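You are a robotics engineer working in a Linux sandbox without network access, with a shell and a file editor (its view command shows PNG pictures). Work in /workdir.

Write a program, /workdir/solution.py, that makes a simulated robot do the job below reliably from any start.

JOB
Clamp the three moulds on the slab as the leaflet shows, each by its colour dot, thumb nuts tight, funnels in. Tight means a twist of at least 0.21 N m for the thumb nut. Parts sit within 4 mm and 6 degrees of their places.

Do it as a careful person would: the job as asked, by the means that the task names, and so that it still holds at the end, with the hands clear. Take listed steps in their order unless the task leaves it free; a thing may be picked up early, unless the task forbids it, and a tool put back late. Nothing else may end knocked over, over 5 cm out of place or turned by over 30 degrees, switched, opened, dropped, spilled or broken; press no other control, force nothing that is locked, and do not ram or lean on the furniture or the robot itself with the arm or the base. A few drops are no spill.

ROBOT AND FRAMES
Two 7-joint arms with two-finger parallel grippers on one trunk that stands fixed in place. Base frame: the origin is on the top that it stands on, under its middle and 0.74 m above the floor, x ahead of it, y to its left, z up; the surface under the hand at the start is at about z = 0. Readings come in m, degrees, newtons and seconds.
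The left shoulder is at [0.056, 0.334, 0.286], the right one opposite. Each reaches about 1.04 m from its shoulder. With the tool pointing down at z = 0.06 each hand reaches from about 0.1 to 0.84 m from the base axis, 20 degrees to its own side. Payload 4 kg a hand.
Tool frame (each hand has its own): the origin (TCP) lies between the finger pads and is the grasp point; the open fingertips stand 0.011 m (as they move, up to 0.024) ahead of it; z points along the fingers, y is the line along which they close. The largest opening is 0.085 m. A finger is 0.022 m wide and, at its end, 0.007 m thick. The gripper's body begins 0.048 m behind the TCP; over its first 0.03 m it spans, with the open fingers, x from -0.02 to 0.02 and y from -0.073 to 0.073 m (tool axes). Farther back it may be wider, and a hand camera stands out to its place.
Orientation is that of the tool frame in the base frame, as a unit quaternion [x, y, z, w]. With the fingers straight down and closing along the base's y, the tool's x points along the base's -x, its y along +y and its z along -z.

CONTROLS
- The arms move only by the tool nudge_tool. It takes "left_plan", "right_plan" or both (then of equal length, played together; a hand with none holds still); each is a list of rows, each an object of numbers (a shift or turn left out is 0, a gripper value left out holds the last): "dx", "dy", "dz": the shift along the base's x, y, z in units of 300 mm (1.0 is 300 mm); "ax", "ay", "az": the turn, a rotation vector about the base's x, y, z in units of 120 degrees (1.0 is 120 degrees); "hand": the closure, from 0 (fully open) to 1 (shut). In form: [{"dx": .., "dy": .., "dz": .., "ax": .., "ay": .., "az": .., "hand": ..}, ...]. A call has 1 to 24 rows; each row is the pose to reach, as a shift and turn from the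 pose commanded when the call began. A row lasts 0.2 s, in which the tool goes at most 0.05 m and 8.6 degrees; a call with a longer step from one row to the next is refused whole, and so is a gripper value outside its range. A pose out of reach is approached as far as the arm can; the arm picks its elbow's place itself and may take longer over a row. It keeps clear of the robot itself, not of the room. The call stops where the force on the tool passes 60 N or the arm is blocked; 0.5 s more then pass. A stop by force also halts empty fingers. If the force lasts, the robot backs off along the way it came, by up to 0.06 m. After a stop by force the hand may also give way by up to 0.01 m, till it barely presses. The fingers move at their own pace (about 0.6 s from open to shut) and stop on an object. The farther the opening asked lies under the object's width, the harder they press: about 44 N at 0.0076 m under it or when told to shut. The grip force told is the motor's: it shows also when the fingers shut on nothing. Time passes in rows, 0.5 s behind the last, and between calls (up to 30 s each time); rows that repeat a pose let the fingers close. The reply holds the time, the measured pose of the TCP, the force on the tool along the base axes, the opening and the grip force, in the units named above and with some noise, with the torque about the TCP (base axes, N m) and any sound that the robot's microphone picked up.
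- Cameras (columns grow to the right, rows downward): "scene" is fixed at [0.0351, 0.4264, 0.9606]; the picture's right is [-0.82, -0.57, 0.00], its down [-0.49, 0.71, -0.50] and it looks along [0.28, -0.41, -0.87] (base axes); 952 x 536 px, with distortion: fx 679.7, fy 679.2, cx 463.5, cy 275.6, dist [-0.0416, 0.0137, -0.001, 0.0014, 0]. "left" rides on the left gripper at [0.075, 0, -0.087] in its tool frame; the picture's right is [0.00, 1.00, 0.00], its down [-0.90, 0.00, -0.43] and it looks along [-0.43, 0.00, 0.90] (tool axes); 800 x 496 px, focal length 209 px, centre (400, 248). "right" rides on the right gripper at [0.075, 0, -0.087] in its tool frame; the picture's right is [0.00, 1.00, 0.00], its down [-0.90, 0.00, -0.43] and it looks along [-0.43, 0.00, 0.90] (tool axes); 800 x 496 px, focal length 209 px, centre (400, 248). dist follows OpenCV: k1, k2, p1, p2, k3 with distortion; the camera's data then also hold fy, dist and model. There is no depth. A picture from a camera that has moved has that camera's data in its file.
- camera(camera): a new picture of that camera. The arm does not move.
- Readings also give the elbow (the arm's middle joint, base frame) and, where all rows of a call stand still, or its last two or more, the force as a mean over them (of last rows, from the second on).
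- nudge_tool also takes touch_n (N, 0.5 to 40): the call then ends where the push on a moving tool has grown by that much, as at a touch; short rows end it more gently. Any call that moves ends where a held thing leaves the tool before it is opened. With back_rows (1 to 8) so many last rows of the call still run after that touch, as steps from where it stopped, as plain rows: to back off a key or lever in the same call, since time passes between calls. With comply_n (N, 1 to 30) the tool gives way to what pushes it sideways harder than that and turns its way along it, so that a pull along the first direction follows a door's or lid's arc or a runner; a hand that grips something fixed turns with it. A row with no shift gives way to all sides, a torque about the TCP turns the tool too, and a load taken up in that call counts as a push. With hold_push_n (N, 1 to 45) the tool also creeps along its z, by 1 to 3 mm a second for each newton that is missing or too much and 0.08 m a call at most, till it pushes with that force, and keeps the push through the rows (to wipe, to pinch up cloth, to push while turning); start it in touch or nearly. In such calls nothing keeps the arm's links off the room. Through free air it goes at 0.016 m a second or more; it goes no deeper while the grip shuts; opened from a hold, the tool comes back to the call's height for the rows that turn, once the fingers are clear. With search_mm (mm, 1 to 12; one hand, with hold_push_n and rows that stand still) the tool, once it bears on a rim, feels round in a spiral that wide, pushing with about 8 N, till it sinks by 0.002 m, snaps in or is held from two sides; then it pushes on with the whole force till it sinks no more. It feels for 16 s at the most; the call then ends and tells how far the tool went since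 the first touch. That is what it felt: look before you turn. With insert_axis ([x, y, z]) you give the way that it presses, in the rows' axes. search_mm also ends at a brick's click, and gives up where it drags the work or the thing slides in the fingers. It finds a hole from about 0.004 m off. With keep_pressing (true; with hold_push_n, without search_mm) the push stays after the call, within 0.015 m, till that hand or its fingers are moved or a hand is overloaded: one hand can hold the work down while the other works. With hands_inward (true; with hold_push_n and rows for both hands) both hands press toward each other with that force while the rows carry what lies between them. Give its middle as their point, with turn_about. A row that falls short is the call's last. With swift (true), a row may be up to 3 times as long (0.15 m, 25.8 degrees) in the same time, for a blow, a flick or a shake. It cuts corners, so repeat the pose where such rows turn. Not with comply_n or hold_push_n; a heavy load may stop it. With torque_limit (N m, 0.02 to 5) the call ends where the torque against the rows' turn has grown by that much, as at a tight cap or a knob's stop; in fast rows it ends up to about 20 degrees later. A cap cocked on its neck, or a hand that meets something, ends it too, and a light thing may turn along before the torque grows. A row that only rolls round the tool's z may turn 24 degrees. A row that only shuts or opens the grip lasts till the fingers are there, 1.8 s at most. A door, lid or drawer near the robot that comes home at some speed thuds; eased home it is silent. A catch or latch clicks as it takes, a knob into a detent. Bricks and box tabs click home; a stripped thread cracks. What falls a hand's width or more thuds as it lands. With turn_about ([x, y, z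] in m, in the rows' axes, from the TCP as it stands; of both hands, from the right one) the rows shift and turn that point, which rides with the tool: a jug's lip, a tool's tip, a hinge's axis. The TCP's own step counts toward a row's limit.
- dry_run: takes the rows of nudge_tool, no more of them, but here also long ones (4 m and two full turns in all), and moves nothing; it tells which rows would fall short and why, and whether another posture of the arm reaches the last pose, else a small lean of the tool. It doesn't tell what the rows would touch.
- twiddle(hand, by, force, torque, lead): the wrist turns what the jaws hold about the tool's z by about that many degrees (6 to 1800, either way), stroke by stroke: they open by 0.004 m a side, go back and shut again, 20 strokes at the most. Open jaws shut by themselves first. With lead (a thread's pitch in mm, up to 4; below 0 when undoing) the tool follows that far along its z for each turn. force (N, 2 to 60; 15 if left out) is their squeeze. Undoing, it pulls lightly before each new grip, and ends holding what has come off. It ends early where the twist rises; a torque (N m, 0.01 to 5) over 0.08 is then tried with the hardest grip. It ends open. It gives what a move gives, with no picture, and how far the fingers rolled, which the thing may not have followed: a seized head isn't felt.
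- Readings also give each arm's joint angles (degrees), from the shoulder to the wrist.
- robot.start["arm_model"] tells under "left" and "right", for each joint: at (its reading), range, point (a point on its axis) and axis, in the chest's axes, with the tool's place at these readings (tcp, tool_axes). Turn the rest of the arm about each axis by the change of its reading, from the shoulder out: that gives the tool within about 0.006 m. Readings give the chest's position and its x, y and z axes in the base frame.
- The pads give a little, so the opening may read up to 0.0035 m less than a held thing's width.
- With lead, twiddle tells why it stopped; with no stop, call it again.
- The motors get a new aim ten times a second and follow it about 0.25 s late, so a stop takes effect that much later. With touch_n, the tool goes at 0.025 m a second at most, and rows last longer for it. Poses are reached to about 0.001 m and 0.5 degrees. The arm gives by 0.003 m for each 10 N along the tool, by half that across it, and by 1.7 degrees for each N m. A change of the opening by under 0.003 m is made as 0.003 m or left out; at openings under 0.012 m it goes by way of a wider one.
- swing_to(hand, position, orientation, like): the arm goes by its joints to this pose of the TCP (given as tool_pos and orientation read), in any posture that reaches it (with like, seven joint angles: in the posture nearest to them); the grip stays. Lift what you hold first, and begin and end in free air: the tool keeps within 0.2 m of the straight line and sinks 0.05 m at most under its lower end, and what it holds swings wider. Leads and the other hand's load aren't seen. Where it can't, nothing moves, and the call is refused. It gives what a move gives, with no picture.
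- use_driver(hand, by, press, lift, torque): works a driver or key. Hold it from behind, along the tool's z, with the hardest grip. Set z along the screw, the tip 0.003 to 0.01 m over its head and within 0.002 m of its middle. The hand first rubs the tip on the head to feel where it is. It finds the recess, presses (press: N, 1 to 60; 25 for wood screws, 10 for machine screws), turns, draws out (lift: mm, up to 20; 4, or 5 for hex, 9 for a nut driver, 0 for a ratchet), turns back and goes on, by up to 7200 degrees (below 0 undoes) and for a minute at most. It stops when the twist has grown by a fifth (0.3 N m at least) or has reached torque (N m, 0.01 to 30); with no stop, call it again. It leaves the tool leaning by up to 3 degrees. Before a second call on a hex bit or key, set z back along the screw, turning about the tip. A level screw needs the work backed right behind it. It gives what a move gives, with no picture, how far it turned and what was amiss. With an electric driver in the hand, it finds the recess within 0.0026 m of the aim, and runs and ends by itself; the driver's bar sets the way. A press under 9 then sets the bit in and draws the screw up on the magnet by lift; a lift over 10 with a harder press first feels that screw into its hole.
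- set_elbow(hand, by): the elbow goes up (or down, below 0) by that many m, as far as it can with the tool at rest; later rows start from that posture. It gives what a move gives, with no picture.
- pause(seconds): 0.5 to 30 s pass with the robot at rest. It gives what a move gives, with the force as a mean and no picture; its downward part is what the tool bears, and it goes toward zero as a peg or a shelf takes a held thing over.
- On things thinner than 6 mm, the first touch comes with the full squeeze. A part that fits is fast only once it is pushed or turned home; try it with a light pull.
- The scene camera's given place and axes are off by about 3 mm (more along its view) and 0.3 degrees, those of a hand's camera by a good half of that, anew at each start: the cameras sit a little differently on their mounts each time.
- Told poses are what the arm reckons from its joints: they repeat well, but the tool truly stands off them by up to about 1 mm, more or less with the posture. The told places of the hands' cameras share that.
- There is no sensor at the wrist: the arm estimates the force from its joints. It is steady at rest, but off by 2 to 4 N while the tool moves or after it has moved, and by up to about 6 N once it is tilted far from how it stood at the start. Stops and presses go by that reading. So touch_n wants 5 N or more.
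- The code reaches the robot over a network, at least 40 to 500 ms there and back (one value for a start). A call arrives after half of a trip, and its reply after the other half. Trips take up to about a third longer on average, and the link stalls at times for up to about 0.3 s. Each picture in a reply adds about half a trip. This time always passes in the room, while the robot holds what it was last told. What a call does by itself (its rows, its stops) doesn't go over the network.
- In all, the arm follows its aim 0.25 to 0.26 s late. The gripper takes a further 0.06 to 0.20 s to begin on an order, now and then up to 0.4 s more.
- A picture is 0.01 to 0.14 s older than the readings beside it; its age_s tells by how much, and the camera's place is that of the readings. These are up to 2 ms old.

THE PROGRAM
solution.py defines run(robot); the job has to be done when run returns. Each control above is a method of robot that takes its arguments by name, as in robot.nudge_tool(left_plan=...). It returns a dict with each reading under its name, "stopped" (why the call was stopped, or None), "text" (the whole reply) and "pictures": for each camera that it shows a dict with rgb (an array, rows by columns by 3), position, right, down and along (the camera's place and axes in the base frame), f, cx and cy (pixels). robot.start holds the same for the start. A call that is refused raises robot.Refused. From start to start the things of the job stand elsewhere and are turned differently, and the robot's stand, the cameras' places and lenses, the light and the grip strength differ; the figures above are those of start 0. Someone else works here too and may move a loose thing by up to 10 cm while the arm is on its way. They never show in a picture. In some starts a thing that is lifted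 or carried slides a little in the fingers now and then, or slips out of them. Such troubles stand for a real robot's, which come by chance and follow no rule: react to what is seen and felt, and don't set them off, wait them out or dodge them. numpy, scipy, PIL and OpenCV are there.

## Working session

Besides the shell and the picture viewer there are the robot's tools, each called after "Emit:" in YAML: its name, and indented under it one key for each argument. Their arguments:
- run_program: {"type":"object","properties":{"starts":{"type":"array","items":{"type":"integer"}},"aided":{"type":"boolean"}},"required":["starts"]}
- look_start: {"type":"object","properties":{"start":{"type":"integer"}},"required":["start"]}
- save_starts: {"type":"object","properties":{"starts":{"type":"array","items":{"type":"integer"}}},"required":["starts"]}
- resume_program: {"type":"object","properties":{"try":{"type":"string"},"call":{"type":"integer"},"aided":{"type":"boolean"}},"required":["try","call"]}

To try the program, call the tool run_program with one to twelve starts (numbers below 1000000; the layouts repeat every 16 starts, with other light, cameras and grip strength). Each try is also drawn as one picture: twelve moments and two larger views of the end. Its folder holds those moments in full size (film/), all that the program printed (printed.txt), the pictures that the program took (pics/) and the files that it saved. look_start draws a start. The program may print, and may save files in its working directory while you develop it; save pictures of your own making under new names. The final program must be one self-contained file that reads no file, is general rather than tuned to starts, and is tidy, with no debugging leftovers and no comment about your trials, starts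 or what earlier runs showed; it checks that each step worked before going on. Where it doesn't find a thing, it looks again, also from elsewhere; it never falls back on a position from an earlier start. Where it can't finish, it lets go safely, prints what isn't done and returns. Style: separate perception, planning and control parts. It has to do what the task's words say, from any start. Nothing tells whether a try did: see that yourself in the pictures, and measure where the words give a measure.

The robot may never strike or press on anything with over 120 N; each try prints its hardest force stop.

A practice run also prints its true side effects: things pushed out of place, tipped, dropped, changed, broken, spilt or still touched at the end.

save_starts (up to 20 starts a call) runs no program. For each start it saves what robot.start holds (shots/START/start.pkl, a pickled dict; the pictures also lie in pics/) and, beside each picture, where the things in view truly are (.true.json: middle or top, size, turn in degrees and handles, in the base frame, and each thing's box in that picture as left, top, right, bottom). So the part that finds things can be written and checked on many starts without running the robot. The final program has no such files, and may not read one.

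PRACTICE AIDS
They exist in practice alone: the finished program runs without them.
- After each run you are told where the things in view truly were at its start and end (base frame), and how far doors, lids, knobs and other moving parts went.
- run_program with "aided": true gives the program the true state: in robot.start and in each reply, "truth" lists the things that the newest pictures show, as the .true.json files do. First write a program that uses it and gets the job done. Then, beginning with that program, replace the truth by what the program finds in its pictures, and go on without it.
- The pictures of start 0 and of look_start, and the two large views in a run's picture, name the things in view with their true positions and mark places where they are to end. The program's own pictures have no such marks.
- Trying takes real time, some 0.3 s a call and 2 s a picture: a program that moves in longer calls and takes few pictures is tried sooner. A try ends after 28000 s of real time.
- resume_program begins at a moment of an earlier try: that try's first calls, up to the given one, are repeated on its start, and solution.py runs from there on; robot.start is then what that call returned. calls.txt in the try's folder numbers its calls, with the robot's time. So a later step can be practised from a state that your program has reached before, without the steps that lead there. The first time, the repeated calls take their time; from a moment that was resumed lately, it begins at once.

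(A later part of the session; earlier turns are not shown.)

```bash
cd /workdir; cat src/45_transfers.py
```

```text
@dataclass(eq=False)
class Grasp:
    tool: np.ndarray  # the tool's pose in the part's frame
    width: float
    cost: float


@dataclass
class Seat:
    """Where a part goes: poses on an anchor (or on the table), how deep it slides in and how high a rim surrounds it."""

    anchor: Thing | None
    places: list
    depth: float = 0.0
    rim: float = 0.0

    def pose(self, place):
        return self.anchor.pose @ place if self.anchor else place

    def distance(self, thing):
        return distance(thing.pose, self.pose(self.places[0]))

    def bears(self, thing):
        offset = (thing.pose - self.pose(self.places[0]))[:3, 3]
        return self.anchor is not None and np.linalg.norm(offset[:2]) < 0.005 and abs(offset[2]) < 0.015

    def filled_by(self, thing):
        """The pose in the seat that a part has got into by itself, or None."""
        return next((place for place in map(self.pose, self.places)
                     if np.linalg.norm(thing.corners - apply(place, thing.shape.corners), axis=1).max() < 0.0025), None)


@dataclass(eq=False)
class Stance:
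    """An arm's posture a straight way back from a pose of the tool, and the opening that fits there."""

    joints: np.ndarray
    tool: np.ndarray
    way: np.ndarray
    opening: float
    cost: float
    way_out: np.ndarray  # by which a part is taken from there
    joints_out: np.ndarray  # the posture at its end


@dataclass
class Transfer:
    side: str
    grasp: Grasp
    pick: Stance
    put: Stance
    seat: Seat
    place: np.ndarray
    cost: float


STEEPEST_HAND, STEEPEST_CLOSING = 65, 35
SHOVE = 0.06  # how far the fingers go to push a part clear
TIPPING_TILT = 58  # from which a bar that is set on its long edge falls flat
# For each kind: the height of the middle of what is gripped, and how far the fingertips stay above its foot.
GRIPS = {"frame": (RAIL / 2, 0.0025), "bar": (BAR / 2, 0.0025), "block": (BLOCK / 2, 0.0045),
         "cover": (COVER / 2, 0.0045), "nut": (0.011, 0.004), "funnel": (CUP, 0.003)}


def spin_of(kind, place):
    """The turn about its own axis that gives a round part a level y."""
    return turn(Z, np.degrees(np.arctan2(place[2, 1], place[2, 0])) * (kind in ROUND and tilt_of(place) > 1))


def closings_of(kind, start):
    """Where the fingers can close on a part: a pose between them whose y is their line, the width and a cost."""
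    (length, width, height), middle = SHAPES[kind].size, shift(z=GRIPS[kind][0])
    if kind in ROUND:
        places = turns_of(middle @ spin_of(kind, start), 24 if kind == "nut" else 12)
        return [(place, 0.030 if kind == "nut" else width, 2 * (kind == "nut" and index % 2)) for index, place in enumerate(places)]
    lines = [(middle, width, 0), (middle @ turn(X, 90), RAIL if kind == "frame" else height, 2)]
    if kind in SOFT:
        lines.append((middle @ turn(Z, 90), length, 1))
    else:
        lines += [(shift(y=side * width / 2) @ lines[1][0], lines[1][1], 4) for side in (-1, 1)]
        lines = [(shift(x) @ line, across, cost + abs(x) / 0.03) for line, across, cost in lines for x in np.linspace(-0.12, 0.12, 9)]
    for side in (-1, 1) if kind == "frame" else ():
        lines += [(shift(side * PITCH / 2, 0, RAIL / 2) @ turn(Z, 90), RIB, 4), (shift(side * STUD_X, 0, 0.031) @ turn(Z, 90), POST_WIDTH, 4)]
    return [(place, across, cost) for line, across, cost in lines for place in turns_of(line, 2)]


def leaves_room(kind, grasp):
    """Whether the hand, open a little, keeps clear of the rest of the part."""
    balls = hand_balls(grasp.width + 0.008)
    return min((solid.gap(apply(grasp.tool, balls[:, :3])) - balls[:, 3]).min() for solid in SHAPES[kind].solids) > 0.003


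def grasps_of(kind, start, end, rim=0.0):
    """The grasps that reach a part from above, with the fingertips over its foot, in both of two poses."""
    floor, ups = GRIPS[kind][1], np.array([start[2, :3], end[2, :3]])
    feet = (SHAPES[kind].corners @ ups.T).min(0) + [floor, max(floor, rim + 0.0025)]
    offsets = [(0 * Z, 0)] + [(0.012 * ups[0], 2)] * (kind in SOFT) + [(-0.006 * Z, 1.5), (-0.011 * Z, 3)] * (kind == "funnel")
    grasps = []
    for (line, width, cost), pitch in itertools.product(closings_of(kind, start), range(0, 360, 15)):
        middle, tool = line[:3, 3], pose(rotation=line[:3, :3]) @ DOWN @ turn(Y, pitch)
        slopes, leans = np.abs(ups @ tool[:3, 1]), np.array([angle(tool[:3, 2], -up) for up in ups])
        if leans.max() > STEEPEST_HAND or slopes.max() > np.sin(np.radians(STEEPEST_CLOSING)):
            continue
        levels = feet + np.abs(ups @ tool[:3, 0]) * FINGER_WIDTH / 2 + slopes * (width / 2 + 0.008)
        for offset, extra in offsets:
            tip = middle + offset + 0.009 * tool[:3, 2]
            for up, level in zip(ups, levels):
                tip = tip + max(level - tip @ up, 0) * up
            if -0.006 < (tip - middle) @ tool[:3, 2] < 0.012 and (ups @ tip > levels - 0.001).all():
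                place = pose(tip) @ tool @ shift(z=-finger_reach(width))
                grasps.append(Grasp(place, width, cost + extra + 4 * slopes.sum() + ((leans / 25) ** 1.5).sum()))
    return [grasp for grasp in grasps if kind != "frame" or leaves_room(kind, grasp)]


def rests_of(kind, start, turns):
    """The poses, so many quarter turns from upright, in which a part can be left on the table."""
    rests = [rest for rest in RESTS[kind][kind == "funnel":] if quarter_turns(rest) == turns]
    if kind == "bar" and quarter_turns(start) == 1:
        rests = [turn(X, side * TIPPING_TILT) @ turn(X, flip) for side in (-1, 1) for flip in (0, 180)]
    elif turns == 1 and kind != "frame":
        rests = [spun for rest in rests for spun in turns_of(rest @ spin_of(kind, start).T, 12 if kind in ROUND else 2)]
    return [resting(kind, rest) for rest in rests]


class Planner:
    """Chooses the arm, the grasp and the postures for moving one part; the idle arm is taken to be parked."""

    CARRY_HEIGHT = STUD_TOP + 0.025

    def __init__(self, bench, chains, parks, postures, thing):
        self.bench, self.thing, self.postures, self.known = bench, thing, postures, {}
        self.others = [other for other in bench.things if other is not thing]
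        self.spaces = {side: Space(chains[side], self.others, bench.clutter, chains[other], parks[other])
                       for side, other in itertools.permutations(chains)}
        self.obstacles = solids_of(self.others) + TRUNK + [chain.column for chain in chains.values()] + [bench.clutter]

    def recall(self, key, work_out):
            self.known[key] = work_out()

    def ways(self, place, tool, taking):
        """The ways back from a grasp: straight up, less far up, and along the hand if the part lies free."""
        foot = apply(place, self.thing.shape.corners)[:, 2].min()
        upward, backward = [max(self.CARRY_HEIGHT - foot, 0.06) * Z, 0.045 * Z], [-0.08 * tool[:3, 2]]
        if self.thing.kind == "frame" and quarter_turns(place):
            return backward
        if not taking or (foot > 0.005 and tilt_of(place) < 10):
            return upward
        return backward + upward if abs(tool[2, 1]) > 0.15 else upward + backward

    def stances(self, side, place, grasp, taking):
        """The stances for taking the part from a place or for leaving it there, the best first."""
        key = (side, taking, grasp.width, *np.round(place @ grasp.tool, 4).flat)
        return self.recall(key, lambda: self.find_stances(self.spaces[side], place, grasp, taking))

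    def find_stances(self, space, place, grasp, taking):
        """Stances with the widest opening and the plainest ways that fit; a long part may be drawn out sideways."""
        tool, load = place @ grasp.tool, load_balls(self.thing.kind, inverse(grasp.tool)) if taking else None
        ways = [(way, way) for way in self.ways(place, tool, taking)]
        ways += [(ways[0][0], way_out) for way_out in circle(0.05, 8) + 0.05 * Z] * (taking and self.thing.kind in LONG)
        for tighter, gap in enumerate((0.018, 0.011, 0.006) if taking else (0.008, 0.005)):
            balls = hand_balls(grasp.width + gap)
            for rank, (way, way_out) in enumerate(ways if len(space.stances(tool, balls)[0]) else ()):
                ends, costs = space.stances(tool, balls, way_out, load)
                starts = space.stances(tool, balls, way)[0] if len(ends) and way is not way_out else ends
                if len(starts):
                    costs += (rank if way is way_out else 4) + 0.7 * tighter
                    return [Stance(starts[np.abs(starts - ends[i]).max(1).argmin()], tool, way, grasp.width + gap, costs[i], way_out, ends[i])
                            for i in np.argsort(costs)[:3]]
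        return []

    def holds(self, start, seat):
        """Pairs of side and grasp for going from a pose to a seat; what goes on the studs is held square or by its sides."""
        grasps = grasps_of(self.thing.kind, start, seat.pose(seat.places[0]), seat.rim)
        if self.thing.kind == "nut" and seat.anchor:
            grasps = [grasp for grasp in grasps if angle(grasp.tool[:3, 2], -Z) < 1]
        if self.thing.kind in LONG and seat.anchor:
            grasps = [grasp for grasp in grasps if abs(grasp.tool[1, 1]) > 0.9 and abs(grasp.tool[0, 3]) < 0.08]
        holds = [(side, replace(grasp, cost=grasp.cost + 3 * self.troubles(side, grasp))) for grasp in grasps for side in self.spaces]
        return sorted(holds, key=lambda hold: hold[1].cost)

    def troubles(self, side, grasp):
        """How often a hold like this one has gone wrong."""
        return sum(side == other and np.linalg.norm(difference(grasp.tool, tool)[1]) < 35 for other, tool in self.thing.shunned)

    def transfers(self, start, seat, holds, slack=0.0):
        """Transfers from a pose to a seat with some of these holds, the cheapest first."""
        found = []
        for side, grasp in holds:
            if grasp.cost + 0.5 > min([transfer.cost for transfer in found], default=np.inf) + slack:
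                continue
            for pick, place in itertools.product(self.stances(side, start, grasp, True), seat.places):
                for put in self.stances(side, seat.pose(place), grasp, False):
                    travel = np.abs(pick.joints - self.postures[side]).max() / 5 + np.abs(put.joints - pick.joints).max() / 3
                    found.append(Transfer(side, grasp, pick, put, seat, place, grasp.cost + pick.cost + put.cost + travel))
        return sorted(found, key=lambda transfer: transfer.cost)

    def can_come(self, side, pick):
        """Whether the empty hand has a route to a stance."""
        return self.recall(pick, lambda: bool(self.spaces[side].route(self.postures[side], pick.joints, hand_balls(pick.opening))))

    def routable(self, transfers):
        """The first transfer for which there are routes to the part and on to its seat."""
        for transfer in transfers[:20]:
            side, pick, grasp = transfer.side, transfer.pick, transfer.grasp
            loaded = np.vstack([hand_balls(grasp.width), load_balls(self.thing.kind, inverse(grasp.tool))])
            if self.can_come(side, pick) and self.spaces[side].route(pick.joints_out, transfer.put.joints, loaded):
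                return transfer
        return None

    def direct(self, seat):
        holds = self.holds(self.thing.pose, seat)
        return (self.routable(self.transfers(self.thing.pose, seat, holds)[::2])
                or self.routable(self.transfers(self.thing.pose, seat, holds, 4)[::7]))

    def relay(self, seat):
        """A transfer to a free spot on the table, turning the part towards upright if it can, from where it can go on."""
        kind, start, turns = self.thing.kind, self.thing.pose, quarter_turns(self.thing.pose)
        for count in (turns - 1, max(turns, kind == "funnel")):
            options = [(takes, rest) for rest in rests_of(kind, start, count) if (takes := self.takes(Seat(None, [rest])))]
            for takes, rest in sorted(options, key=lambda option: option[0][0][1].cost)[:2]:
                stopovers = self.stopovers(takes, rest, seat)
                for _ in range(3):
                    for first, second in sorted(itertools.islice(stopovers, 8), key=lambda pair: pair[0][0].cost + pair[1][0].cost):
                        if (transfer := self.routable(first[:2])) and self.routable(second[:6:2]):
                            return transfer
        return None

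    def stopovers(self, takes, rest, seat):
        """For each free spot that will do, the transfers to it and those on from it."""
        will_tip = self.thing.kind == "bar" and tilt_of(rest) > 1
        for spot in self.free_spots(rest, self.thing.pose):
            if first := self.transfers(self.thing.pose, Seat(None, [spot]), takes):
                if second := first if will_tip else self.onward(spot, seat):
                    yield first, second

    def shoves(self):
        """Level pushes that run the part into nothing, each with the point to push at; those to freer ground come first."""
        place, options = self.thing.pose, []
        points, level = apply(place, self.thing.shape.surface[:, :3]), place[:3, np.abs(place[2, :3]).argmin()]
        for quarter in turns_of(np.eye(4), 4):
            push = SHOVE * unit(apply(quarter, level * [1, 1, 0]))
            gaps = np.min([obstacle.gap(points + np.linspace(0 * Z, push, 6)[:, None]) for obstacle in self.obstacles], 0)
            if gaps.min() > -0.003 and self.bench.clutter.is_over_table(points + 1.5 * push):
                behind = points @ unit(push)
                options.append((np.minimum(gaps[-1], 0.03).mean(), push, points[behind < behind.min() + 0.003].mean(0)))
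        return [option[1:] for option in sorted(options, key=lambda option: -option[0])]

    def shove(self):
        """For a part that the fingers cannot get round: a side, a stance of shut fingers beside the part and a push."""
        balls = hand_balls(0.0)
        for (push, point), (side, space) in itertools.product(self.shoves(), self.spaces.items()):
            tip = pose(point - 0.019 * unit(push) - 0.002 * Z) @ turn(Z, np.degrees(np.arctan2(push[1], push[0])))
            for tool in turns_of(tip, 4) @ DOWN @ shift(z=-finger_reach(0.0)):
                way = (self.CARRY_HEIGHT - point[2]) * Z
                for joints, cost in zip(*space.stances(tool, balls, way)):
                    low = space.glide(joints[None], pose(way) @ tool, tool, balls)[0]
                    stance = Stance(joints, tool, way, 0.0, cost, way, joints)
                    if space.glide(low, tool, pose(push) @ tool, balls)[1][0] > 0 and self.can_come(side, stance):
                        return side, stance, push
        return None

    def set_down(self, side, grasp):
        """A stance from which the part, held with a grasp, can be left on bare table; None if there is none."""
        kind, space = self.thing.kind, self.spaces[side]
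        loaded = np.vstack([hand_balls(grasp.width), load_balls(kind, inverse(grasp.tool))])
        spins = turns_of(spin_of(kind, inverse(grasp.tool)).T, 2 if kind in LONG else 4)
        rests = [resting(kind, rest @ spin) for rest in RESTS[kind] for spin in (spins if quarter_turns(rest) == 1 else spins[:1])]
        for spot in self.free_spots(min(rests, key=lambda rest: (rest @ grasp.tool)[2, 2]), self.thing.pose):
            for stance in self.stances(side, spot, grasp, False)[:1]:
                if space.route(self.postures[side], stance.joints, loaded):
                    return stance
        return None

    def takes(self, seat):
        """The best few holds with which the part can be taken where it lies."""
        holds = ((side, grasp) for side, grasp in self.holds(self.thing.pose, seat)
                 if any(self.can_come(side, pick) for pick in self.stances(side, self.thing.pose, grasp, True)[:1]))
        return list(itertools.islice(holds, 8))

    def onward(self, spot, seat):
        """The next transfers from a spot on the table: to the seat, or else a quarter turn nearer to upright."""
        kind = self.thing.kind
        turned = (Seat(None, list(itertools.islice(self.free_spots(rest, spot), 24 if kind in LONG else 8)))
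                  for rest in rests_of(kind, spot, quarter_turns(spot) - 1))
        seats = (option for option in itertools.chain([seat], turned) if option.places)
        return next(filter(None, (self.transfers(spot, option, self.holds(spot, option)[:16]) for option in seats)), [])

    def is_free(self, place):
        """Whether the part would lie on bare table in this pose, well clear of everything."""
        points, clutter = apply(place, self.thing.shape.edges[::2, :3]), self.bench.clutter
        return (all(obstacle.gap(points).min() > 0.025 for obstacle in self.obstacles)
                and clutter.is_over_table(1.3 * points - 0.3 * points.mean(0)))

    @cached_property
    def spots(self):
        """Points on the table; those in the open, at a handy reach and near both ends of the part's way come first."""
        spots, slab = grid(((0.15, 0.66), (-0.55, 0.56)), 0.04).reshape(-1, 3), self.bench.one("slab")
        room = np.min([obstacle.gap(spots + 0.01 * Z) for obstacle in self.obstacles], 0)
        reach = np.min([np.abs(np.linalg.norm((spots - space.chain.shoulder)[:, :2], axis=1) - 0.4) for space in self.spaces.values()], 0)
        costs = (np.linalg.norm(spots - self.thing.middle, axis=1) + np.linalg.norm(spots - slab.middle, axis=1)
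                 + 2 * reach - 5 * np.minimum(room, 0.1))
        return spots[np.argsort(costs)]

    def free_spots(self, rest, start):
        """Poses for the part on bare table, first where it starts from."""
        chosen, yaws = [], 16 if self.thing.kind in LONG else 8
        for spot in [replace(self.thing, pose=start).middle * [1, 1, 0], *self.spots]:
            if len(chosen) < 12 and all(np.linalg.norm(spot - other) > 0.07 for other in chosen):
                places = turns_of(pose(spot), yaws) @ rest
                places = self.recall(places[0].round(4).tobytes(), lambda: list(filter(self.is_free, places)))
                chosen += [spot] * bool(places)
                yield from places
```

```bash
cd /workdir; cat src/50_control.py; cat dev/inject.py; cat dev/hooks.py
```

```text
# ============================================================================
# Control: the arms' moves, grips and pictures
# ============================================================================

class Trouble(Exception):
    """A step did not go as planned."""


class Moved(Trouble):
    """The bench is no longer as it was last surveyed."""


class Refusal(Trouble):
    """The robot would not carry out a call."""


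class Link:
    """Passes calls to the robot and keeps its latest readings."""

    def __init__(self, robot):
        self.robot, self.readings = robot, robot.start

    def call(self, control, **arguments):
        try:
            reply = getattr(self.robot, control)(**arguments)
        except self.robot.Refused as refusal:
            raise Refusal(f"{control} was refused: {refusal}") from refusal
        if "left_tool_pos" in reply:
            self.readings = reply
        if "left the tool" in (reply.get("stopped") or ""):
            raise Trouble("the part slipped out of the fingers")
        return reply


class Arm:
    """One arm with its gripper and its camera."""

    def __init__(self, link, side):
        self.link, self.side = link, side
        start = link.robot.start
        self.chain = Chain(start["arm_model"][side], np.array(start["chest position"]))
        self.other = self.mount_error = None
        self.bias = np.zeros(3)  # of the tool's reading against the camera's told place

    def reading(self, name):
        return self.link.readings[f"{self.side}_{name}"]

    @property
    def pose(self):
        return pose(self.reading("tool_pos") + self.bias, Rotation.from_quat(self.reading("orientation")).as_matrix())

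    @property
    def joints(self):
        return np.radians(self.reading("joint angles"))

    @property
    def opening(self):
        return float(self.reading("finger_gap"))

    @staticmethod
    def row(offset=(0, 0, 0), rotation=(0, 0, 0), closure=None):
        values = np.r_[np.array(offset) / 0.3, np.array(rotation) / 120]
        row = dict(zip(("dx", "dy", "dz", "ax", "ay", "az"), map(float, values)))
        return row if closure is None else {**row, "hand": float(closure)}

    def play(self, rows, **options):
        return self.link.call("nudge_tool", **{f"{self.side}_plan": rows}, **options)

    def nudge(self, offset=(0, 0, 0), rotation=(0, 0, 0), step=0.035, **options):
        """Shift and turn the tool; returns why it stopped early, or None."""
        offset, rotation = np.array(offset, float), np.array(rotation, float)
        count = int(max(np.linalg.norm(offset) / step, np.linalg.norm(rotation) / 7)) + 1
        calls = (count - 1) // 24 + 1
        shares = np.arange(1, -(-count // calls) + 1) / -(-count // calls) / calls
        for _ in range(calls):
            reply = self.play([self.row(share * offset, share * rotation) for share in shares], **options)
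            if reply["stopped"]:
                return reply["stopped"]
        return None

    def move(self, target, step=0.035, tolerance=0.005):
        """Go straight to a pose through free air."""
        self.check_arrival(target, self.nudge(*difference(self.pose, target), step), tolerance)

    def check_arrival(self, target, stopped, tolerance):
        if stopped:
            raise Moved(f"the {self.side} arm met something ({stopped})")
        offset, rotation = difference(self.pose, target)
        if np.linalg.norm(offset) > tolerance or np.linalg.norm(rotation) > 400 * tolerance:
            LOG("short by", D(offset, rotation), self.reading("joint angles"), self.link.readings["text"][:200])
            raise Trouble(f"the {self.side} hand did not get there")

    def swing(self, joints):
        """Go by the joints to a posture, in stages short enough to keep near the straight line."""
        start, end = self.joints, joints
        way = self.chain.forward(np.linspace(start, end, 21))[2][:, :3, 3]
        bow = np.linalg.norm(way - np.linspace(way[0], way[-1], 21), axis=1).max()
        if bow < 0.12 and way[:, 2].min() > min(way[0, 2], way[-1, 2]) - 0.025:
            target = self.chain.tool_at(end)
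            try:
                reply = self.link.call("swing_to", hand=self.side, position=target[:3, 3].tolist(), like=np.degrees(end).tolist(),
                                       orientation=Rotation.from_matrix(target[:3, :3]).as_quat().tolist())
                self.check_arrival(target, reply["stopped"], 0.01)
                return
            except Refusal:
                LOG("REFUSED", np.degrees(start).round(), np.degrees(end).round())
                if np.abs(end - start).max() < 0.6:
                    raise
        self.swing((start + end) / 2)
        self.swing(end)

    def align(self, target, tolerance=0.0003):
        """Take out the small error that a move leaves."""
        for _ in range(3):
            offset, rotation = difference(self.pose, target)
            if np.linalg.norm(offset) < tolerance and np.linalg.norm(rotation) < 0.25:
                return
            self.nudge(offset, rotation)

    def creep(self, point, step, force=8):
        """Go straight to a point, or until the hand meets something; returns whether it did."""
        return bool(self.nudge(point - self.pose[:3, 3], step=step, touch_n=force))

    def lower(self, height, step):
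        """Go straight down to a height, or until the hand meets something; returns whether it did."""
        return self.creep(np.r_[self.pose[:2, 3], height], step)

    def feel_in(self):
        """Let the held part bear lightly on a rim and feel round; returns whether it went in."""
        height = self.pose[2, 3]
        reply = self.play([self.row()] * 2, hold_push_n=8, search_mm=3, insert_axis=[0, 0, -1])
        return "it sank" in (reply["stopped"] or "") or height - self.pose[2, 3] > 0.0015

    def twiddle(self, degrees, torque):
        """Turn the nut between the jaws; returns whether its twist reached the torque, and how far it went down."""
        reply = self.link.call("twiddle", hand=self.side, by=degrees, force=15, torque=torque, lead=1000 * LEAD)
        LOG("twiddle", reply.get("fingers rolled"), self.opening, P6(self.pose))
        return "torque asked for" in (reply["stopped"] or ""), reply.get("fingers rolled", 0) / 360 * LEAD

    def settle(self):
        self.link.call("pause", seconds=1.0)

    def set_opening(self, opening):
        if abs(opening - self.opening) > 0.001:
            self.play([self.row(closure=np.clip(1 - opening / FULL_OPENING, 0, 1))] * 2)

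    def look(self):
        """A view from the hand's camera."""
        picture = self.link.call("camera", camera=self.side)["pictures"][self.side]
        axes = np.column_stack([picture[name] for name in ("right", "down", "along")])
        place = pose(picture["position"], Rotation.from_matrix(axes).as_matrix())
        tool = place @ inverse(CAMERA_MOUNT)
        self.bias = tool[:3, 3] - self.reading("tool_pos")
        blockers = [solid.moved(tool) for solid in hand_solids(self.opening)] + self.chain.blockers(self.joints)[:-1]
        blockers += self.other.chain.blockers(self.other.joints) + [Solid(s.place, s.half + 0.004, s.is_round) for s in TRUNK]
        return View(picture, place if self.mount_error is None else place @ self.mount_error, tool, blockers)



# practice only: leave parts badly, from touching height, to exercise the recovery
_inj={'rng':None,'done':set(),'rolled':False}
def _rng(f):
    if _inj['rng'] is None: _inj['rng']=np.random.default_rng(int(f.arms['left'].link.robot.start['pictures']['scene']['rgb'].sum()))
    return _inj['rng']
def _truth(f,tag):
    T=f.arms['left'].link.readings.get('truth')
    if T: LOG('TRUTH',tag)
def _misplace(self,arm):
    t=self.held; seat=self.transfer.seat; rng=_rng(self); key=(t.name,round(seat.places[0][0,3],3))
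    if not seat.anchor or seat.anchor.kind=='holder' or key in _inj['done']: return
    _inj['done'].add(key)
    if rng.random()>{'frame':.5,'block':.35,'cover':.45,'bar':.6,'nut':.25,'funnel':.25}[t.kind]: return
    goal=self.line_up(arm,seat.depth+0.005); mode=rng.random()
    r=0 if mode<0.3 else rng.uniform(0.002,0.014); a=rng.uniform(0,6.28); yaw=0 if mode<0.3 else rng.uniform(-1,1)*(4 if t.kind in LONG else 25)
    LOG('INJECT',t.name,round(r*1e3,1),round(yaw))
    arm.nudge([r*np.cos(a),r*np.sin(a),0],[0,0,yaw]); arm.lower(goal[2,3]+(0.002 if t.kind not in ROUND else -0.002),0.001)
    arm.set_opening(arm.opening+0.012); arm.nudge(0.045*Z); arm.set_opening(0.0)
    raise Trouble('injected slip')
_put,_screw=Fitter.put,Fitter.screw_on
def _put2(self,arm): _misplace(self,arm); _put(self,arm)
def _screw2(self,arm): _misplace(self,arm); _screw(self,arm)
Fitter.put,Fitter.screw_on=_put2,_screw2
_work2=work_on
def work_on(fitter,kind,colour,seat):
    if kind=='frame' and not _inj['rolled'] and fitter.bench.one('frame'):
        _inj['rolled']=True; t=fitter.bench.one('frame'); rng=_rng(fitter); u=rng.random()
        for rests in ([RESTS['frame'][1:3]] if u<0.7 else [])+([RESTS['frame'][3:]] if u<0.2 else []):
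            P=fitter.planner(t); tr=None
            for rest in rests:
                rest=resting('frame',rest); takes=P.takes(Seat(None,[rest]))
                for spot in itertools.islice(P.free_spots(rest,t.pose),30) if takes and not tr else ():
                    if tr:=P.routable(P.transfers(t.pose,Seat(None,[spot]),takes)[:2]): break
            LOG('INJECT roll',bool(tr))
            if not tr: break
            fitter.carry_out(t,tr)
            if t not in fitter.bench.things: return
        if u<0.7: fitter.bench.lose(t); return
    return _work2(fitter,kind,colour,seat)

import pickle as _pickle
_log=open('log.txt','w'); _state={'clock':0,'n':0,'calls':0}
def LOG(*a): print('%4.0f #%d'%(_state['clock'],_state['calls']),*a,file=_log,flush=True)
def D(o,r): return 'd[%s] r[%s]'%(' '.join('%.1f'%v for v in np.array(o)*1e3),' '.join('%.1f'%v for v in r))
def P6(T): return D(*difference(np.eye(4),T))
def DRAW(view,things,tag):
    _state['n']+=1; k=2
    im=cv2.resize((255*(view.image/255).clip(0,1)**0.75).astype(np.uint8)[:,:,::-1],None,fx=k,fy=k,interpolation=cv2.INTER_CUBIC)
    for t in things:
        rows=t.shape.outline(apply(inverse(t.pose),view.eye)); P=apply(t.pose,rows[:,:3])
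        ok=view.shows(P,solids_of(things,t))
        for u in view.project(P[ok]): cv2.circle(im,tuple(np.round(((u+.5)*k-.5)*4).astype(int).tolist()),4,(0,0,255),-1,shift=2)
    cv2.imwrite('o%03d_%s.jpg'%(_state['n'],tag),im[:800,250:1350])
    _pickle.dump(dict(image=view.rgb,f=view.focal,place=view.place,tool=view.tool,blockers=[(s.place,s.half,s.is_round) for s in view.blockers],things=[(t.kind,t.pose,t.colour,t.fitted) for t in things],call=_state['calls']),open('o%03d.pkl'%_state['n'],'wb'))
    LOG('  pic o%03d'%_state['n'])
_vinit=View.__init__
def _vi(self,picture,*a): _vinit(self,picture,*a); self.rgb=cv2.imencode('.png',picture['rgb'])[1]
View.__init__=_vi
_call=Link.call
def _c(self,control,**a):
    r=_call(self,control,**a); _state['clock']=self.readings['clock']; _state['calls']+=1
    if r.get('stopped'): LOG('  stopped',control,r['stopped'])
    for w in ('leant','heard','sound','out of reach'):
        if w in r['text'] and control!='dry_run': i=r['text'].index(w); LOG('  TEXT',r['text'][max(0,i-60):i+100].replace('\n',' '))
    return r
Link.call=_c
import traceback as _tb
_work=work_on
def work_on(*a):
    try: return _work(*a)
    except (ValueError,IndexError,TypeError,AttributeError,NameError,KeyError,cv2.error) as e:
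        LOG('BUG',_tb.format_exc()); raise Trouble('bug %r'%e)
def DUMP(f,tag):
    _state['n']+=1; c=f.bench.clutter
    _pickle.dump(dict(things=[(t.kind,t.pose,t.colour,t.fitted) for t in f.bench.things],heights=c and c.heights,table=c and c.table,joints={s:a.joints for s,a in f.arms.items()},openings={s:a.opening for s,a in f.arms.items()},
        parks=f.parks,held=f.held and f.bench.things.index(f.held) if f.held in f.bench.things else None,in_hand=f.in_hand,dots=f.bench.dots,model=f.arms['left'].link.robot.start.get('arm_model'),chest=f.arms['left'].link.robot.start['chest position'],tag=tag),open('s%03d.pkl'%_state['n'],'wb'))
    LOG('  state s%03d'%_state['n'],tag if isinstance(tag,str) else tag[0])
_travel=Scout.travel
def _t(self,arm,joints):
    try: return _travel(self,arm,joints)
    except Trouble as e: DUMP(self,(str(e)[:40],arm.side,joints,_state.get('swing'))); raise
Scout.travel=_t
_shove=Planner.shove
def _p(self):
    DUMP(_state['fitter'],'no way for '+self.thing.name); return _shove(self)
Planner.shove=_p
_finit=Scout.__init__
def _fi(self,robot): _state['fitter']=self; _finit(self,robot)
Scout.__init__=_fi
_c2=Link.call
def _c3(self,control,**a):
    if control=='swing_to': _state['swing']=(self.readings[a['hand']+'_joint angles'],a)
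    return _c2(self,control,**a)
Link.call=_c3
```

```bash
cd /workdir; cat src/20_parts.py; cat src/36_fallen.py
```

```text
# ============================================================================
# The parts and the robot's body
# ============================================================================

COLOURS = ("pink", "blue", "yellow")
SLAB_TOP, FRAME_FOOT, STUD_TOP, STUD_X = 0.0203, 0.022, 0.090, 0.122
PITCH = 0.060  # between pockets, dots and funnel holes
STATIONS = (-PITCH, 0.0, PITCH)
DOT_Y = -0.041
RAIL, POST, POST_WIDTH, RIB = 0.012, 0.046, 0.0262, 0.0088  # of the frame
BLOCK, PIN, COVER, BAR, HOLDER = 0.0237, 0.006, 0.022, 0.012, 0.027
BAR_TOP = FRAME_FOOT + POST + BAR
NUT, SPOUT, FUNNEL = 0.017, 0.016, 0.044
BOSS = 0.0098  # the radius of the brass foot of a nut
LEAD, THREAD = 0.00125, 0.0076  # how far a nut goes down in one turn, and in all
LEAFLET_BOARD = shift(y=-0.096) @ turn(X, 60)
SILHOUETTE, MARK, MOUTH = range(3)  # sorts of edge: of the body, on a face, and on a face with shade beyond it


def span(length, middle=0.0):
    return middle - length / 2, middle + length / 2


class Shape:
    """A part's rigid form: its sharp edges, its turned profiles and the solids that fill it."""

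    def __init__(self, size):
        self.size = np.array(size)
        self.solids, self.profiles = [], []
        self.edges = np.zeros((0, 13))  # point, tangent, both faces' normals, sort

    def add_edge(self, points, tangents, first, second, sort=SILHOUETTE):
        columns = np.broadcast_arrays(points, tangents, first, second)
        self.edges = np.vstack([self.edges, np.column_stack([*columns, np.full(len(points), sort)])])

    def add_line(self, start, end, first, second):
        length = np.linalg.norm(end - start)
        shares = np.linspace(0.002 / length, 1 - 0.002 / length, int(np.clip(length / 0.003, 2, 50)))
        self.add_edge(start + shares[:, None] * (end - start), unit(end - start), first, second)

    def add_box(self, xs, ys, zs, hollow=False, footless=False):
        """The edges of a block or, if hollow, of a pocket that goes right through."""
        spans = (xs, ys, zs)
        for axis, i, j in itertools.product(range(3), (0, 1), (0, 1)):
            if (hollow and axis == 2) or (footless and axis != 2 and j == 0):
                continue
            a, b = [other for other in range(3) if other != axis]
            ends = np.zeros((2, 3))
            ends[:, axis], ends[:, a], ends[:, b] = spans[axis], spans[a][i], spans[b][j]
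            first = np.eye(3)[a] * (2 * i - 1) * (-1 if hollow else 1)
            self.add_line(*ends, first, np.eye(3)[b] * (2 * j - 1))

    def add_block(self, xs, ys, zs, footless=False):
        self.add_box(xs, ys, zs, footless=footless)
        self.solids.append(Solid.box(xs, ys, zs))

    def add_hole(self, centre, radius):
        ring = circle(1.0, 16)
        self.add_edge(np.array(centre) + radius * ring, np.cross(Z, ring), Z, -ring, MARK)

    @cached_property
    def surface(self):
        """Patches of the outer surface, as Solid.surface gives them."""
        rows = np.vstack([solid.surface(0.007) for solid in self.solids])
        just_outside = rows[:, :3] + 0.0005 * unit(rows[:, 3:])
        return rows[np.min([solid.gap(just_outside) for solid in self.solids], 0) > 0]

    @cached_property
    def corners(self):
        return np.vstack([solid.corners() for solid in self.solids])

    def squeezed(self, axis, width):
        """The shape of a soft part that is pressed to a width along one of its axes."""
        scale, shape = np.where(np.arange(3) == axis, width / self.size, 1), copy.copy(self)
        shape.edges = np.hstack([self.edges[:, :3] * scale, self.edges[:, 3:]])
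        shape.solids = [Solid(self.solids[0].place, self.solids[0].half * scale)] + self.solids[1:]
        return shape

    def outline(self, eye):
        """Rows of point, tangent, way out of the material and sort, as seen from the eye."""
        point, tangent, first, second, sort = np.split(self.edges, [3, 6, 9, 12], axis=1)
        view = unit(eye - point)
        facing_first, facing_second = (first * view).sum(1), (second * view).sum(1)
        shown = np.where(sort[:, 0] == SILHOUETTE, facing_first * facing_second < 0, facing_first > 0.2)
        rows = [np.hstack([point, tangent, second + first * (sort == SILHOUETTE), sort])[shown]]
        for profile, centre in self.profiles:
            rows += [flanks(low, high, centre, eye) for low, high in zip(profile, profile[1:])]
        rows = np.vstack(rows)
        for solid in self.solids:
            rows = rows[~solid.hides(eye, rows[:, :3], -0.0003)]
        return rows


class FunnelShape(Shape):
    def outline(self, eye):
        """The outline with the shaded mouth and drain where they show; blur widens the rim and the drain."""
        rows, blur = [super().outline(eye)], 0.0055 * np.linalg.norm(eye)
        for height, radius, count, slant in ((FUNNEL, 0.0171 - np.hypot(0.001, blur), 36, 78), (0.0185, np.hypot(0.002, blur), 12, 27)):
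            if angle(eye - height * Z, Z) < slant:
                ring = circle(1.0, count)
                rows.append(np.column_stack([height * Z + radius * ring, np.cross(Z, ring), -ring, np.full(count, MOUTH)]))
        return np.vstack(rows)


def flanks(low, high, centre, eye):
    """The two lines along which the eye grazes a cone, given by (radius, height) at both ends."""
    (outward, upward), offset = unit([high[1] - low[1], low[0] - high[0]]), eye - centre
    count = min(int(np.linalg.norm(high - low) / 0.002), 12)
    if outward < 0.1 or count < 2:
        return np.zeros((0, 10))
    cosine = (low[0] - upward * (offset[2] - low[1]) / outward) / max(np.hypot(*offset[:2]), 1e-6)
    if abs(cosine) > 0.98:
        return np.zeros((0, 10))
    rows = []
    for side in (-1, 1):
        bearing = np.arctan2(offset[1], offset[0]) + side * np.arccos(cosine)
        radial = np.array([np.cos(bearing), np.sin(bearing), 0])
        start, end = (centre + radius * radial + height * Z for radius, height in (low, high))
        rest = np.r_[unit(end - start), outward * radial + upward * Z, SILHOUETTE]
        rows += [np.r_[start + share * (end - start), rest] for share in np.linspace(0.1, 0.9, count)]
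    return np.array(rows)


def slab_shape():
    shape = Shape((0.310, 0.110, SLAB_TOP))
    shape.add_block(span(0.310), span(0.110), (0, SLAB_TOP))
    for x in STATIONS:
        shape.add_hole((x, DOT_Y, SLAB_TOP), 0.0079)
    for x in (-STUD_X, STUD_X):
        shape.solids.append(Solid.rod((x, 0, SLAB_TOP), (x, 0, STUD_TOP), 0.004))
    return shape


def frame_shape():
    shape = Shape((0.276, 0.054, POST))
    length, width = PITCH - RIB, 0.0432  # of a pocket
    shape.add_box(span(0.276), span(0.0542), (0, RAIL))
    for x in STATIONS:
        shape.add_box(span(length, x), span(width), (0, RAIL), hollow=True)
    for side in (-1, 1):
        shape.add_block(span(POST_WIDTH, side * STUD_X), span(0.0321), (RAIL, POST), footless=True)
        shape.add_hole((side * STUD_X, 0, POST), 0.0044)
        shape.solids += [
            Solid.box(span(0.276), (side * width / 2, side * 0.027), (0, RAIL)),
            Solid.box(span(RIB, side * PITCH / 2), span(0.054), (0, RAIL)),
            Solid.box((side * (PITCH + length / 2), side * 0.138), span(0.054), (0, RAIL))]
    return shape


def plank_shape(length, width, height, holes=(), radius=0.0):
    shape = Shape((length, width, height))
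    shape.add_block(span(length), span(width), (0, height))
    for x in holes:
        shape.add_hole((x, 0, height), radius)
    return shape


def block_shape():
    shape = plank_shape(0.0502, 0.0422, BLOCK)
    for side in (-1, 1):
        foot = np.array([side * 0.0185, side * 0.0145, BLOCK])
        shape.solids.append(Solid.rod(foot, foot + PIN * Z, 0.003))
    return shape


def nut_shape():
    shape = Shape((0.031, 0.0285, NUT))
    ring = circle(1.0, 48)
    ring *= 0.0148 + 0.0011 * np.cos(6 * np.arctan2(ring[:, 1:2], ring[:, :1]))
    tangents = unit(np.roll(ring, -1, 0) - np.roll(ring, 1, 0))
    for height, facing in ((0.0048, -Z), (NUT, Z)):
        shape.add_edge(ring + height * Z, tangents, facing, np.cross(tangents, Z))
    shape.add_hole((0, 0, NUT), 0.0042)
    ring = circle(1.0, 24)
    shape.add_edge(BOSS * ring, np.cross(Z, ring), -Z, -ring, MARK)
    shape.solids += [Solid.rod((0, 0, 0.0048), (0, 0, NUT), 0.0137), Solid.rod((0, 0, 0), (0, 0, 0.0048), BOSS)]
    return shape


def funnel_shape():
    shape = FunnelShape((0.036, 0.036, FUNNEL))
    profile = np.array([(0.0042, 0), (0.0042, SPOUT), (0.009, SPOUT), (0.009, 0.018), (0.018, 0.032), (0.018, FUNNEL)])
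    shape.profiles.append((profile, np.zeros(3)))
    for before, corner, after, count in (((0, 0), *profile[:2], 10), (*profile[1:4], 20),
                                         (*profile[3:6], 40), (*profile[4:6], (0, FUNNEL), 40)):
        ring = circle(1.0, count)
        normals = [unit((b[1] - a[1]) * ring + (a[0] - b[0]) * Z) for a, b in ((before, corner), (corner, after))]
        shape.add_edge(corner[0] * ring + corner[1] * Z, np.cross(Z, ring), *normals)
    shape.solids += [Solid.rod((0, 0, low), (0, 0, high), radius) for low, high, radius in (
        (0, SPOUT, 0.0042), (SPOUT, 0.025, 0.009), (0.025, 0.032, 0.0135), (0.032, FUNNEL, 0.018))]
    return shape


def leaflet_shape():
    """A board that leans back on its stand; it faces the way of -y."""
    shape = Shape((0.420, 0.193, 0.265))
    corners = apply(LEAFLET_BOARD, [(-0.21, 0, 0), (0.21, 0, 0), (0.21, 0.305, 0), (-0.21, 0.305, 0)])
    for start, end in zip(corners, np.roll(corners, -1, 0)):
        shape.add_line(start, end, LEAFLET_BOARD[:3, 2], unit((start + end) / 2 - corners.mean(0)))
    shape.edges[:, -1] = MARK
    shape.solids += [Solid.box(span(0.420), (0, 0.305), (-0.006, 0)).moved(LEAFLET_BOARD),
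                     Solid.box(span(0.420), span(0.193), (0, 0.004)), Solid.box(span(0.36), (-0.01, 0.03), (0, 0.14))]
    return shape


SHAPES = {
    "slab": slab_shape(),
    "frame": frame_shape(),
    "block": block_shape(),
    "cover": plank_shape(0.0501, 0.0421, COVER, (0,), 0.007),
    "bar": plank_shape(0.276, 0.0322, BAR, STATIONS + (-STUD_X, STUD_X), 0.0046),
    "holder": plank_shape(0.170, 0.0441, HOLDER, STATIONS, 0.0047),
    "nut": nut_shape(),
    "funnel": funnel_shape(),
    "leaflet": leaflet_shape(),
}


@dataclass(eq=False)
class Thing:
    """A part on the bench; the origin of its pose is the middle of its foot."""

    kind: str
    pose: np.ndarray
    colour: str = ""
    fitted: bool = False  # it is in its place in the assembly
    studied: bool = False  # its pose comes from close looks from several sides
    pressed: Shape | None = None  # its shape while the fingers deform it
    shunned: tuple = ()  # the holds on it that have led to trouble

    @property
    def shape(self):
        return self.pressed or SHAPES[self.kind]

    @property
    def name(self):
        return f"{self.colour} {self.kind}".strip()

    @property
    def material(self):
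        return self.colour or {"frame": "wood", "holder": "wood", "bar": "brown"}.get(self.kind, "grey")

    @property
    def middle(self):
        return apply(self.pose, self.shape.size[2] / 2 * Z)

    @property
    def corners(self):
        return apply(self.pose, self.shape.corners)

    def solids(self):
        return [solid.moved(self.pose) for solid in self.shape.solids]

    def bounds(self):
        return Solid(self.pose @ shift(z=self.shape.size[2] / 2), self.shape.size / 2, self.kind in ROUND)


LONG, SOFT, ROUND = ("frame", "bar"), ("block", "cover"), ("nut", "funnel")
LYING_TILT = 65.5  # of a funnel that rests on its spout and its cup
# The turns that give each part's ways to lie: upright, on a side, upside down.
RESTS = {kind: [np.eye(4)] for kind in SHAPES}
RESTS.update(dict.fromkeys(SOFT, [np.eye(4), turn(X, 90), turn(Y, 90), turn(X, 180)]))
RESTS.update(frame=[np.eye(4), turn(X, 108), turn(X, -108), turn(X, 180)], bar=[np.eye(4), turn(X, 90)],
             nut=[np.eye(4), turn(Y, 90), turn(Y, 180)], funnel=[np.eye(4), turn(Y, LYING_TILT), turn(Y, 90), turn(Y, 180)])


def quarter_turns(place):
    """0 for a part that is about upright, 1 for one on its side and 2 for one that is upside down."""
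    return round(tilt_of(place) / 90)


def resting(kind, rotation):
    """The pose of a part that is turned so and rests on the table with its middle over the origin."""
    shape = SHAPES[kind]
    place = rotation @ shift(z=-shape.size[2] / 2)
    return shift(z=-apply(place, shape.corners)[:, 2].min()) @ place


TRUNK = [Solid.rod((0, 0, 0), (0, 0, 0.055), 0.052), Solid.rod((0, 0, 0), (0, 0, 0.08), 0.04),
         Solid.box((-0.11, 0.08), span(0.065), (0.075, 0.115)), Solid.rod((0, 0, 0.1), (-0.16, 0, 0.72), 0.02),
         Solid.box((-0.19, -0.06), span(0.28), (0.72, 0.92))]
CAMERA_MOUNT = shift(0.075, 0, -0.087) @ turn(Y, -25.5) @ turn(Z, 90)
FULL_OPENING = 0.0853
FINGER_WIDTH = 0.022


def finger_reach(opening):
    """How far the fingertips stand ahead of the tool's origin; they swing on 57 mm links."""
    return -0.0325 + np.sqrt(0.0572 ** 2 - (opening / 2 - 0.005) ** 2)


def hand_balls(opening):
    """Rows of centre and radius, in the tool frame, that cover the gripper and its camera."""
    tip, half = finger_reach(opening), opening / 2
    balls = [(0, y, -0.069, 0.022) for y in (-0.018, 0, 0.018)]
    balls += [(0, 0, z, 0.04) for z in (-0.12, -0.15, -0.19, -0.23, -0.27)]
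    balls += [(0.079, 0, -0.098, 0.022), (0.05, 0, -0.113, 0.01), (-0.042, 0, -0.1, 0.024)]
    balls += [(0.058, y, -0.152, 0.024) for y in (-0.028, 0, 0.028)]
    for side in (-1, 1):
        for back, thickness in ((0.001, 0.007), (0.008, 0.010), (0.016, 0.011), (0.026, 0.011), (0.036, 0.011)):
            balls += [(x, side * (half + y), tip - back, 0.001)
                      for x in (-0.01, -0.0033, 0.0033, 0.01) for y in (0.001, thickness - 0.001)]
        knuckle = np.array([half + 0.009, tip - 0.049])
        for share in (0, 0.33, 0.67, 1):
            y, z = (1 - share) * knuckle + share * np.array([0.015, -0.075])
            balls += [(x, side * y, z, 0.011) for x in (-0.009, 0.009)]
            y, z = (1 - share) * (knuckle + [0.012, -0.003]) + share * np.array([0.064, -0.08])
            balls.append((0, side * y, z, 0.013))
    return np.array(balls)


def hand_solids(opening):
    """The parts of the gripper that stand in its camera's view, in the tool frame."""
    tip, half = finger_reach(opening), opening / 2
    solids = [Solid.box(span(0.062), span(0.08), (-0.2, -0.065)), Solid.box(span(0.026), span(0.05), (-0.07, -0.048))]
    for side in (-1, 1):
        solids += [Solid.box(span(FINGER_WIDTH), (side * half, side * (half + 0.008)), (tip - 0.04, tip)),
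                   Solid.box(span(0.016), (side * half, side * (half + 0.013)), (tip - 0.045, tip - 0.015))]
        knuckle = np.array([0, side * (half + 0.009), tip - 0.047])
        for start, end, width in ((knuckle, (0, side * 0.012, -0.08), 0.041),
                                  (knuckle + [0, side * 0.012, -0.002], (0, side * 0.066, -0.085), 0.03)):
            link = Solid.rod(start, end, 0.01)
            solids.append(Solid(link.place, (width / 2, 0.01, link.half[2] + 0.007)))
    return solids


BRASS = ("yellow", "wood")  # what the boss under a nut is taken for


class FallenFinder:
    """Finds one part that may lie any way up, on the table or on other parts, from its silhouettes."""

    def __init__(self, views, area, known, kind, colour):
        self.views, self.area, self.known = views, area, known
        self.thing = Thing(kind, np.eye(4), colour, studied=True)
        self.signs = [np.dstack([self.sign_map(view), depth_map(view, solids_of(known))]) for view in views]

    def sign_map(self, view):
        """A picture that is 1 where the part may show, below 0 where it does not and 0 where that cannot be told."""
        labels, materials = view.open_labels, (self.thing.material, AKIN.get(self.thing.material))
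        own = is_among(labels, *materials)
        signs = np.where(own, 1.0, np.where(is_among(labels, "table"), -1.0, -0.4))
        for thing in sorted(self.known, key=lambda thing: thing.kind != "slab"):
            region = region_of(view, thing.solids(), 0.003) & own
            if thing.kind == "slab" and self.thing.material == "grey" and region.any():
                shade = np.log(view.image.mean(2) + 4)
                contrast = (shade - np.median(shade[region])) * (1 if self.thing.kind == "funnel" else -1)
                inner = region_of(view, thing.solids()[:1], -0.002) & ~region_of(view, thing.solids()[1:], 0.003)
                region &= ~region_of(view, solids_of([other for other in self.known if other.fitted]), -0.001)
                signs[region] = np.clip(5 * (contrast - 0.3), -0.4, inner)[region]
            elif thing.material in materials or thing.kind == "leaflet":
                may_be_under = thing.kind in SOFT or thing.material == materials[1]
                signs[region] = np.where(may_be_under & is_among(labels[region], materials[0]), 0.5, -0.1)
        if self.thing.kind == "nut":
            alike = region_of(view, solids_of([thing for thing in self.known if thing.material != "grey"]), 0.003)
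            signs[is_among(labels, *BRASS) & ~alike & (cv2.dilate(np.uint8(signs > 0.5), np.ones((17, 17))) > 0)] = 1
        return cv2.GaussianBlur(np.float32(np.where(labels == UNSEEN, 0, signs)), (0, 0), 0.8)

    def sample(self, view, signs, points):
        """The signs at some points; 0 at those that lie behind a known thing."""
        depths = view.depth(points)
        pixels = np.where(depths[..., None] > 0.03, view.project(points), -9).astype(np.float32)
        values, known_depths = np.moveaxis(cv2.remap(signs, pixels, None, cv2.INTER_LINEAR), -1, 0)
        return values * (depths < known_depths + 0.008)

    def spots(self):
        """The likeliest places for the part, as poses at its middle."""
        if self.thing.kind in LONG:
            top, spots = TopView(self.views, self.area), []
            backdrops = [material for material in MATERIALS if material not in AKIN]
            for height in (0.008, 0.03, 0.05, 0.075):
                solids = [solid.moved(shift(z=height - 0.008)) for solid in self.thing.shape.solids]
                spots += [shift(z=height) @ place for place in top.match(self.thing.material, (height,), solids, range(0, 180, 4), 2, backdrops)]
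            return spots
        points = np.stack([grid(self.area, 0.004, height) for height in np.arange(0.012, 0.11, 0.01)], 2)
        votes = np.array([self.sample(view, signs, points.reshape(len(points), -1, 3)) for view, signs in zip(self.views, self.signs)])
        votes = (votes.sum(0) / (np.abs(votes).sum(0) + 1)).reshape(points.shape[:3])
        core, around = (ndimage.uniform_filter(votes, (cells, cells, 1)) for cells in (5, int(self.thing.shape.size[0] / 0.004) * 2 - 1))
        votes, spots = core - np.maximum(around, 0) - points[..., 2], []
        while len(spots) < 5 and votes.max() > 0.1:
            spots.append(points.reshape(-1, 3)[votes.argmax()])
            votes[np.linalg.norm((points - spots[-1]) * [1, 1, 0.6], axis=3) < 0.03] = 0
        return list(map(pose, spots))

    def coverage(self, middles, rotations):
        """For each pose, the share of the part's usual silhouette that lies on its own pixels, less that beside them."""
        shape, matrices = self.thing.shape, rotations.as_matrix().transpose(0, 2, 1)
        points = (shape.surface[:, :3] - shape.size[2] / 2 * Z) @ matrices + middles[:, None]
        patches = shape.surface[:, 3:] @ matrices
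        total = 0
        for view, signs in zip(self.views, self.signs):
            facing = np.maximum((patches * unit(view.eye - middles)[:, None]).sum(2), 0)
            total += (facing * self.sample(view, signs, points)).sum(1)
        usual = np.linalg.norm(shape.surface[:, 3:], axis=1).sum() / 4
        sunk = np.maximum(-0.001 - points[..., 2].min(1), 0)  # into the table, the slab or the mould's other half
        for other in [other for other in self.known if other.kind == "slab" or other.colour == self.thing.colour != ""]:
            sunk += 3 * np.maximum(shape.size.min() / 3 - other.bounds().gap(middles), 0)
        return total / len(self.views) / usual - 30 * sunk - 2 * middles[:, 2]

    def settle(self, spot, rest, freedom):
        """The pose near a spot and a way to lie that covers the part's pixels best; freedom is for turns about its axes."""
        random, shape = np.random.default_rng(0), self.thing.shape
        is_long = self.thing.kind in LONG
        yaws = Rotation.from_euler("z", yaw_of(spot) + random.uniform(-1, 1, (600, 1)) * (3 if is_long else 180), degrees=True)
        rotations, middles = yaws * Rotation.from_matrix(rest[:3, :3]), np.tile(spot[:3, 3], (600, 1))
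        for scale in (1, 0.7, 0.5, 0.4, 0.3, 0.2, 0.15, 0.1):
            turns = random.normal(0, scale, (600, 3)) * freedom * np.radians((18, 3, 2) if is_long else (15, 15, 15))
            rotations = rotations * Rotation.from_rotvec(turns)
            middles = middles + random.normal(0, 0.006 * scale, (600, 3))
            best = np.argsort(-self.coverage(middles, rotations))[:20].repeat(30)
            rotations, middles = rotations[best], middles[best]
        return pose(middles[0], rotations[0].as_matrix()) @ shift(z=-shape.size[2] / 2)

    def judge(self, place):
        """Fit a rough pose to the edges; returns a merit and the thing."""
        thing = replace(self.thing, pose=place)
        solids = solids_of([other for other in self.known if distance(other.pose, place) < 0.3])
        turns = (6, 1, 1) if thing.kind in LONG else (6, 6, 15 if thing.kind == "nut" else 6)
        for _ in range(2):
            fit = fit_outline(self.views, thing, solids, spread_of(2.5, 2.5, 2.5, *turns), thing.pose @ shift(z=thing.shape.size[2] / 2))
            thing.pose = fit.pose
        coverage = self.coverage(thing.middle[None], Rotation.from_matrix(thing.pose[None, :3, :3]))[0]
        if fit.points < 25 or fit.agreement < GOOD_AGREEMENT or coverage < 0.15 or self.overspill(thing) > 0.2:
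            return 0.0, thing
        return fit.agreement + coverage, thing

    def overspill(self, thing):
        """Above zero if the part's colour goes on all round it, as on some larger thing."""
        ring = circle(np.linalg.norm(thing.shape.size) / 2 + 0.002, 32)
        return np.mean([self.sample(view, signs, apply(along(view.eye - thing.middle, thing.middle), ring)[None])
                        for view, signs in zip(self.views, self.signs)])

    def guesses(self, *hints):
        """A merit and a thing for each likely place or hinted pose, the best first; the merit is 0 where no outline fits."""
        rests = [rest for rest in RESTS[self.thing.kind] if quarter_turns(rest) < 2 or self.thing.kind not in SOFT]
        ways = [(rest, Z) for rest in (rests if self.thing.kind in ROUND else rests[:1])] + [(rest, X + Y + Z) for rest in rests]
        results = [max((self.judge(self.settle(spot, *way)) for way in ways), key=lambda result: result[0] * (1 + 0.07 * lies_flat(result[1])))
                   for spot in self.spots()] + [self.judge(hint) for hint in hints]
        guesses = []
        for merit, thing in sorted(results, key=lambda result: -result[0]):
            if all(np.linalg.norm(thing.middle - other.middle) > 0.04 for _, other in guesses):
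                guesses.append((merit, right_way_up(self.views, thing)))
        return guesses


def lies_flat(thing):
    """Whether a part is tilted as it would be on a level face."""
    return any(abs(tilt_of(thing.pose) - tilt_of(rest)) < 10 for rest in RESTS[thing.kind])


def right_way_up(views, thing):
    """Turn a part whose outline is the same both ways up so that it agrees with the look of its faces."""
    height = {"block": BLOCK, "nut": NUT + 0.0048}.get(thing.kind, thing.shape.size[2])
    flipped = replace(thing, pose=thing.pose @ shift(z=height) @ turn(X, 180))
    if thing.kind == "bar":
        return min((thing, flipped), key=lambda option: tilt_of(option.pose))
    if thing.kind == "nut":
        return max((thing, flipped), key=lambda option: brass_share(views, option) + 0.15 * (tilt_of(option.pose) < 45))
    if thing.kind in SOFT:
        hollow_on_top = hollowness(views, thing) - hollowness(views, flipped)
        return flipped if hollow_on_top * (1 if thing.kind == "block" else -1) < 0 else thing
    return thing


def brass_share(views, nut):
    """How much of the brass boss under a nut shows where it should."""
    ring = circle(1.0, 16)
    points = apply(nut.pose, np.vstack([0.007 * ring - 0.0005 * Z, (BOSS + 0.0005) * ring + 0.002 * Z]))
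    shown = [view.labels_at(points[None])[0][view.shows(points, nut.solids(), 0.0)] for view in views]
    return is_among(np.concatenate(shown), *BRASS).sum() / (sum(map(len, shown)) + 8)


def hollowness(views, thing, radius=0.0095):
    """Above zero if the top of a mould half is hollow out to a radius, below zero if it is flat, zero if it is unseen."""
    inner, rim = (apply(thing.pose, circle(size, 24) + thing.shape.size[2] * Z) for size in (radius, 0.0175))
    total = 0.0
    for view in views:
        facing = unit(view.eye - inner[0]) @ thing.pose[:3, 2]
        if facing > 0.15 and view.shows(rim).mean() > 0.7:
            total += facing ** 2 * (np.median(view.shades(rim)) - view.shades(inner).mean() - 0.18)
    return total
```

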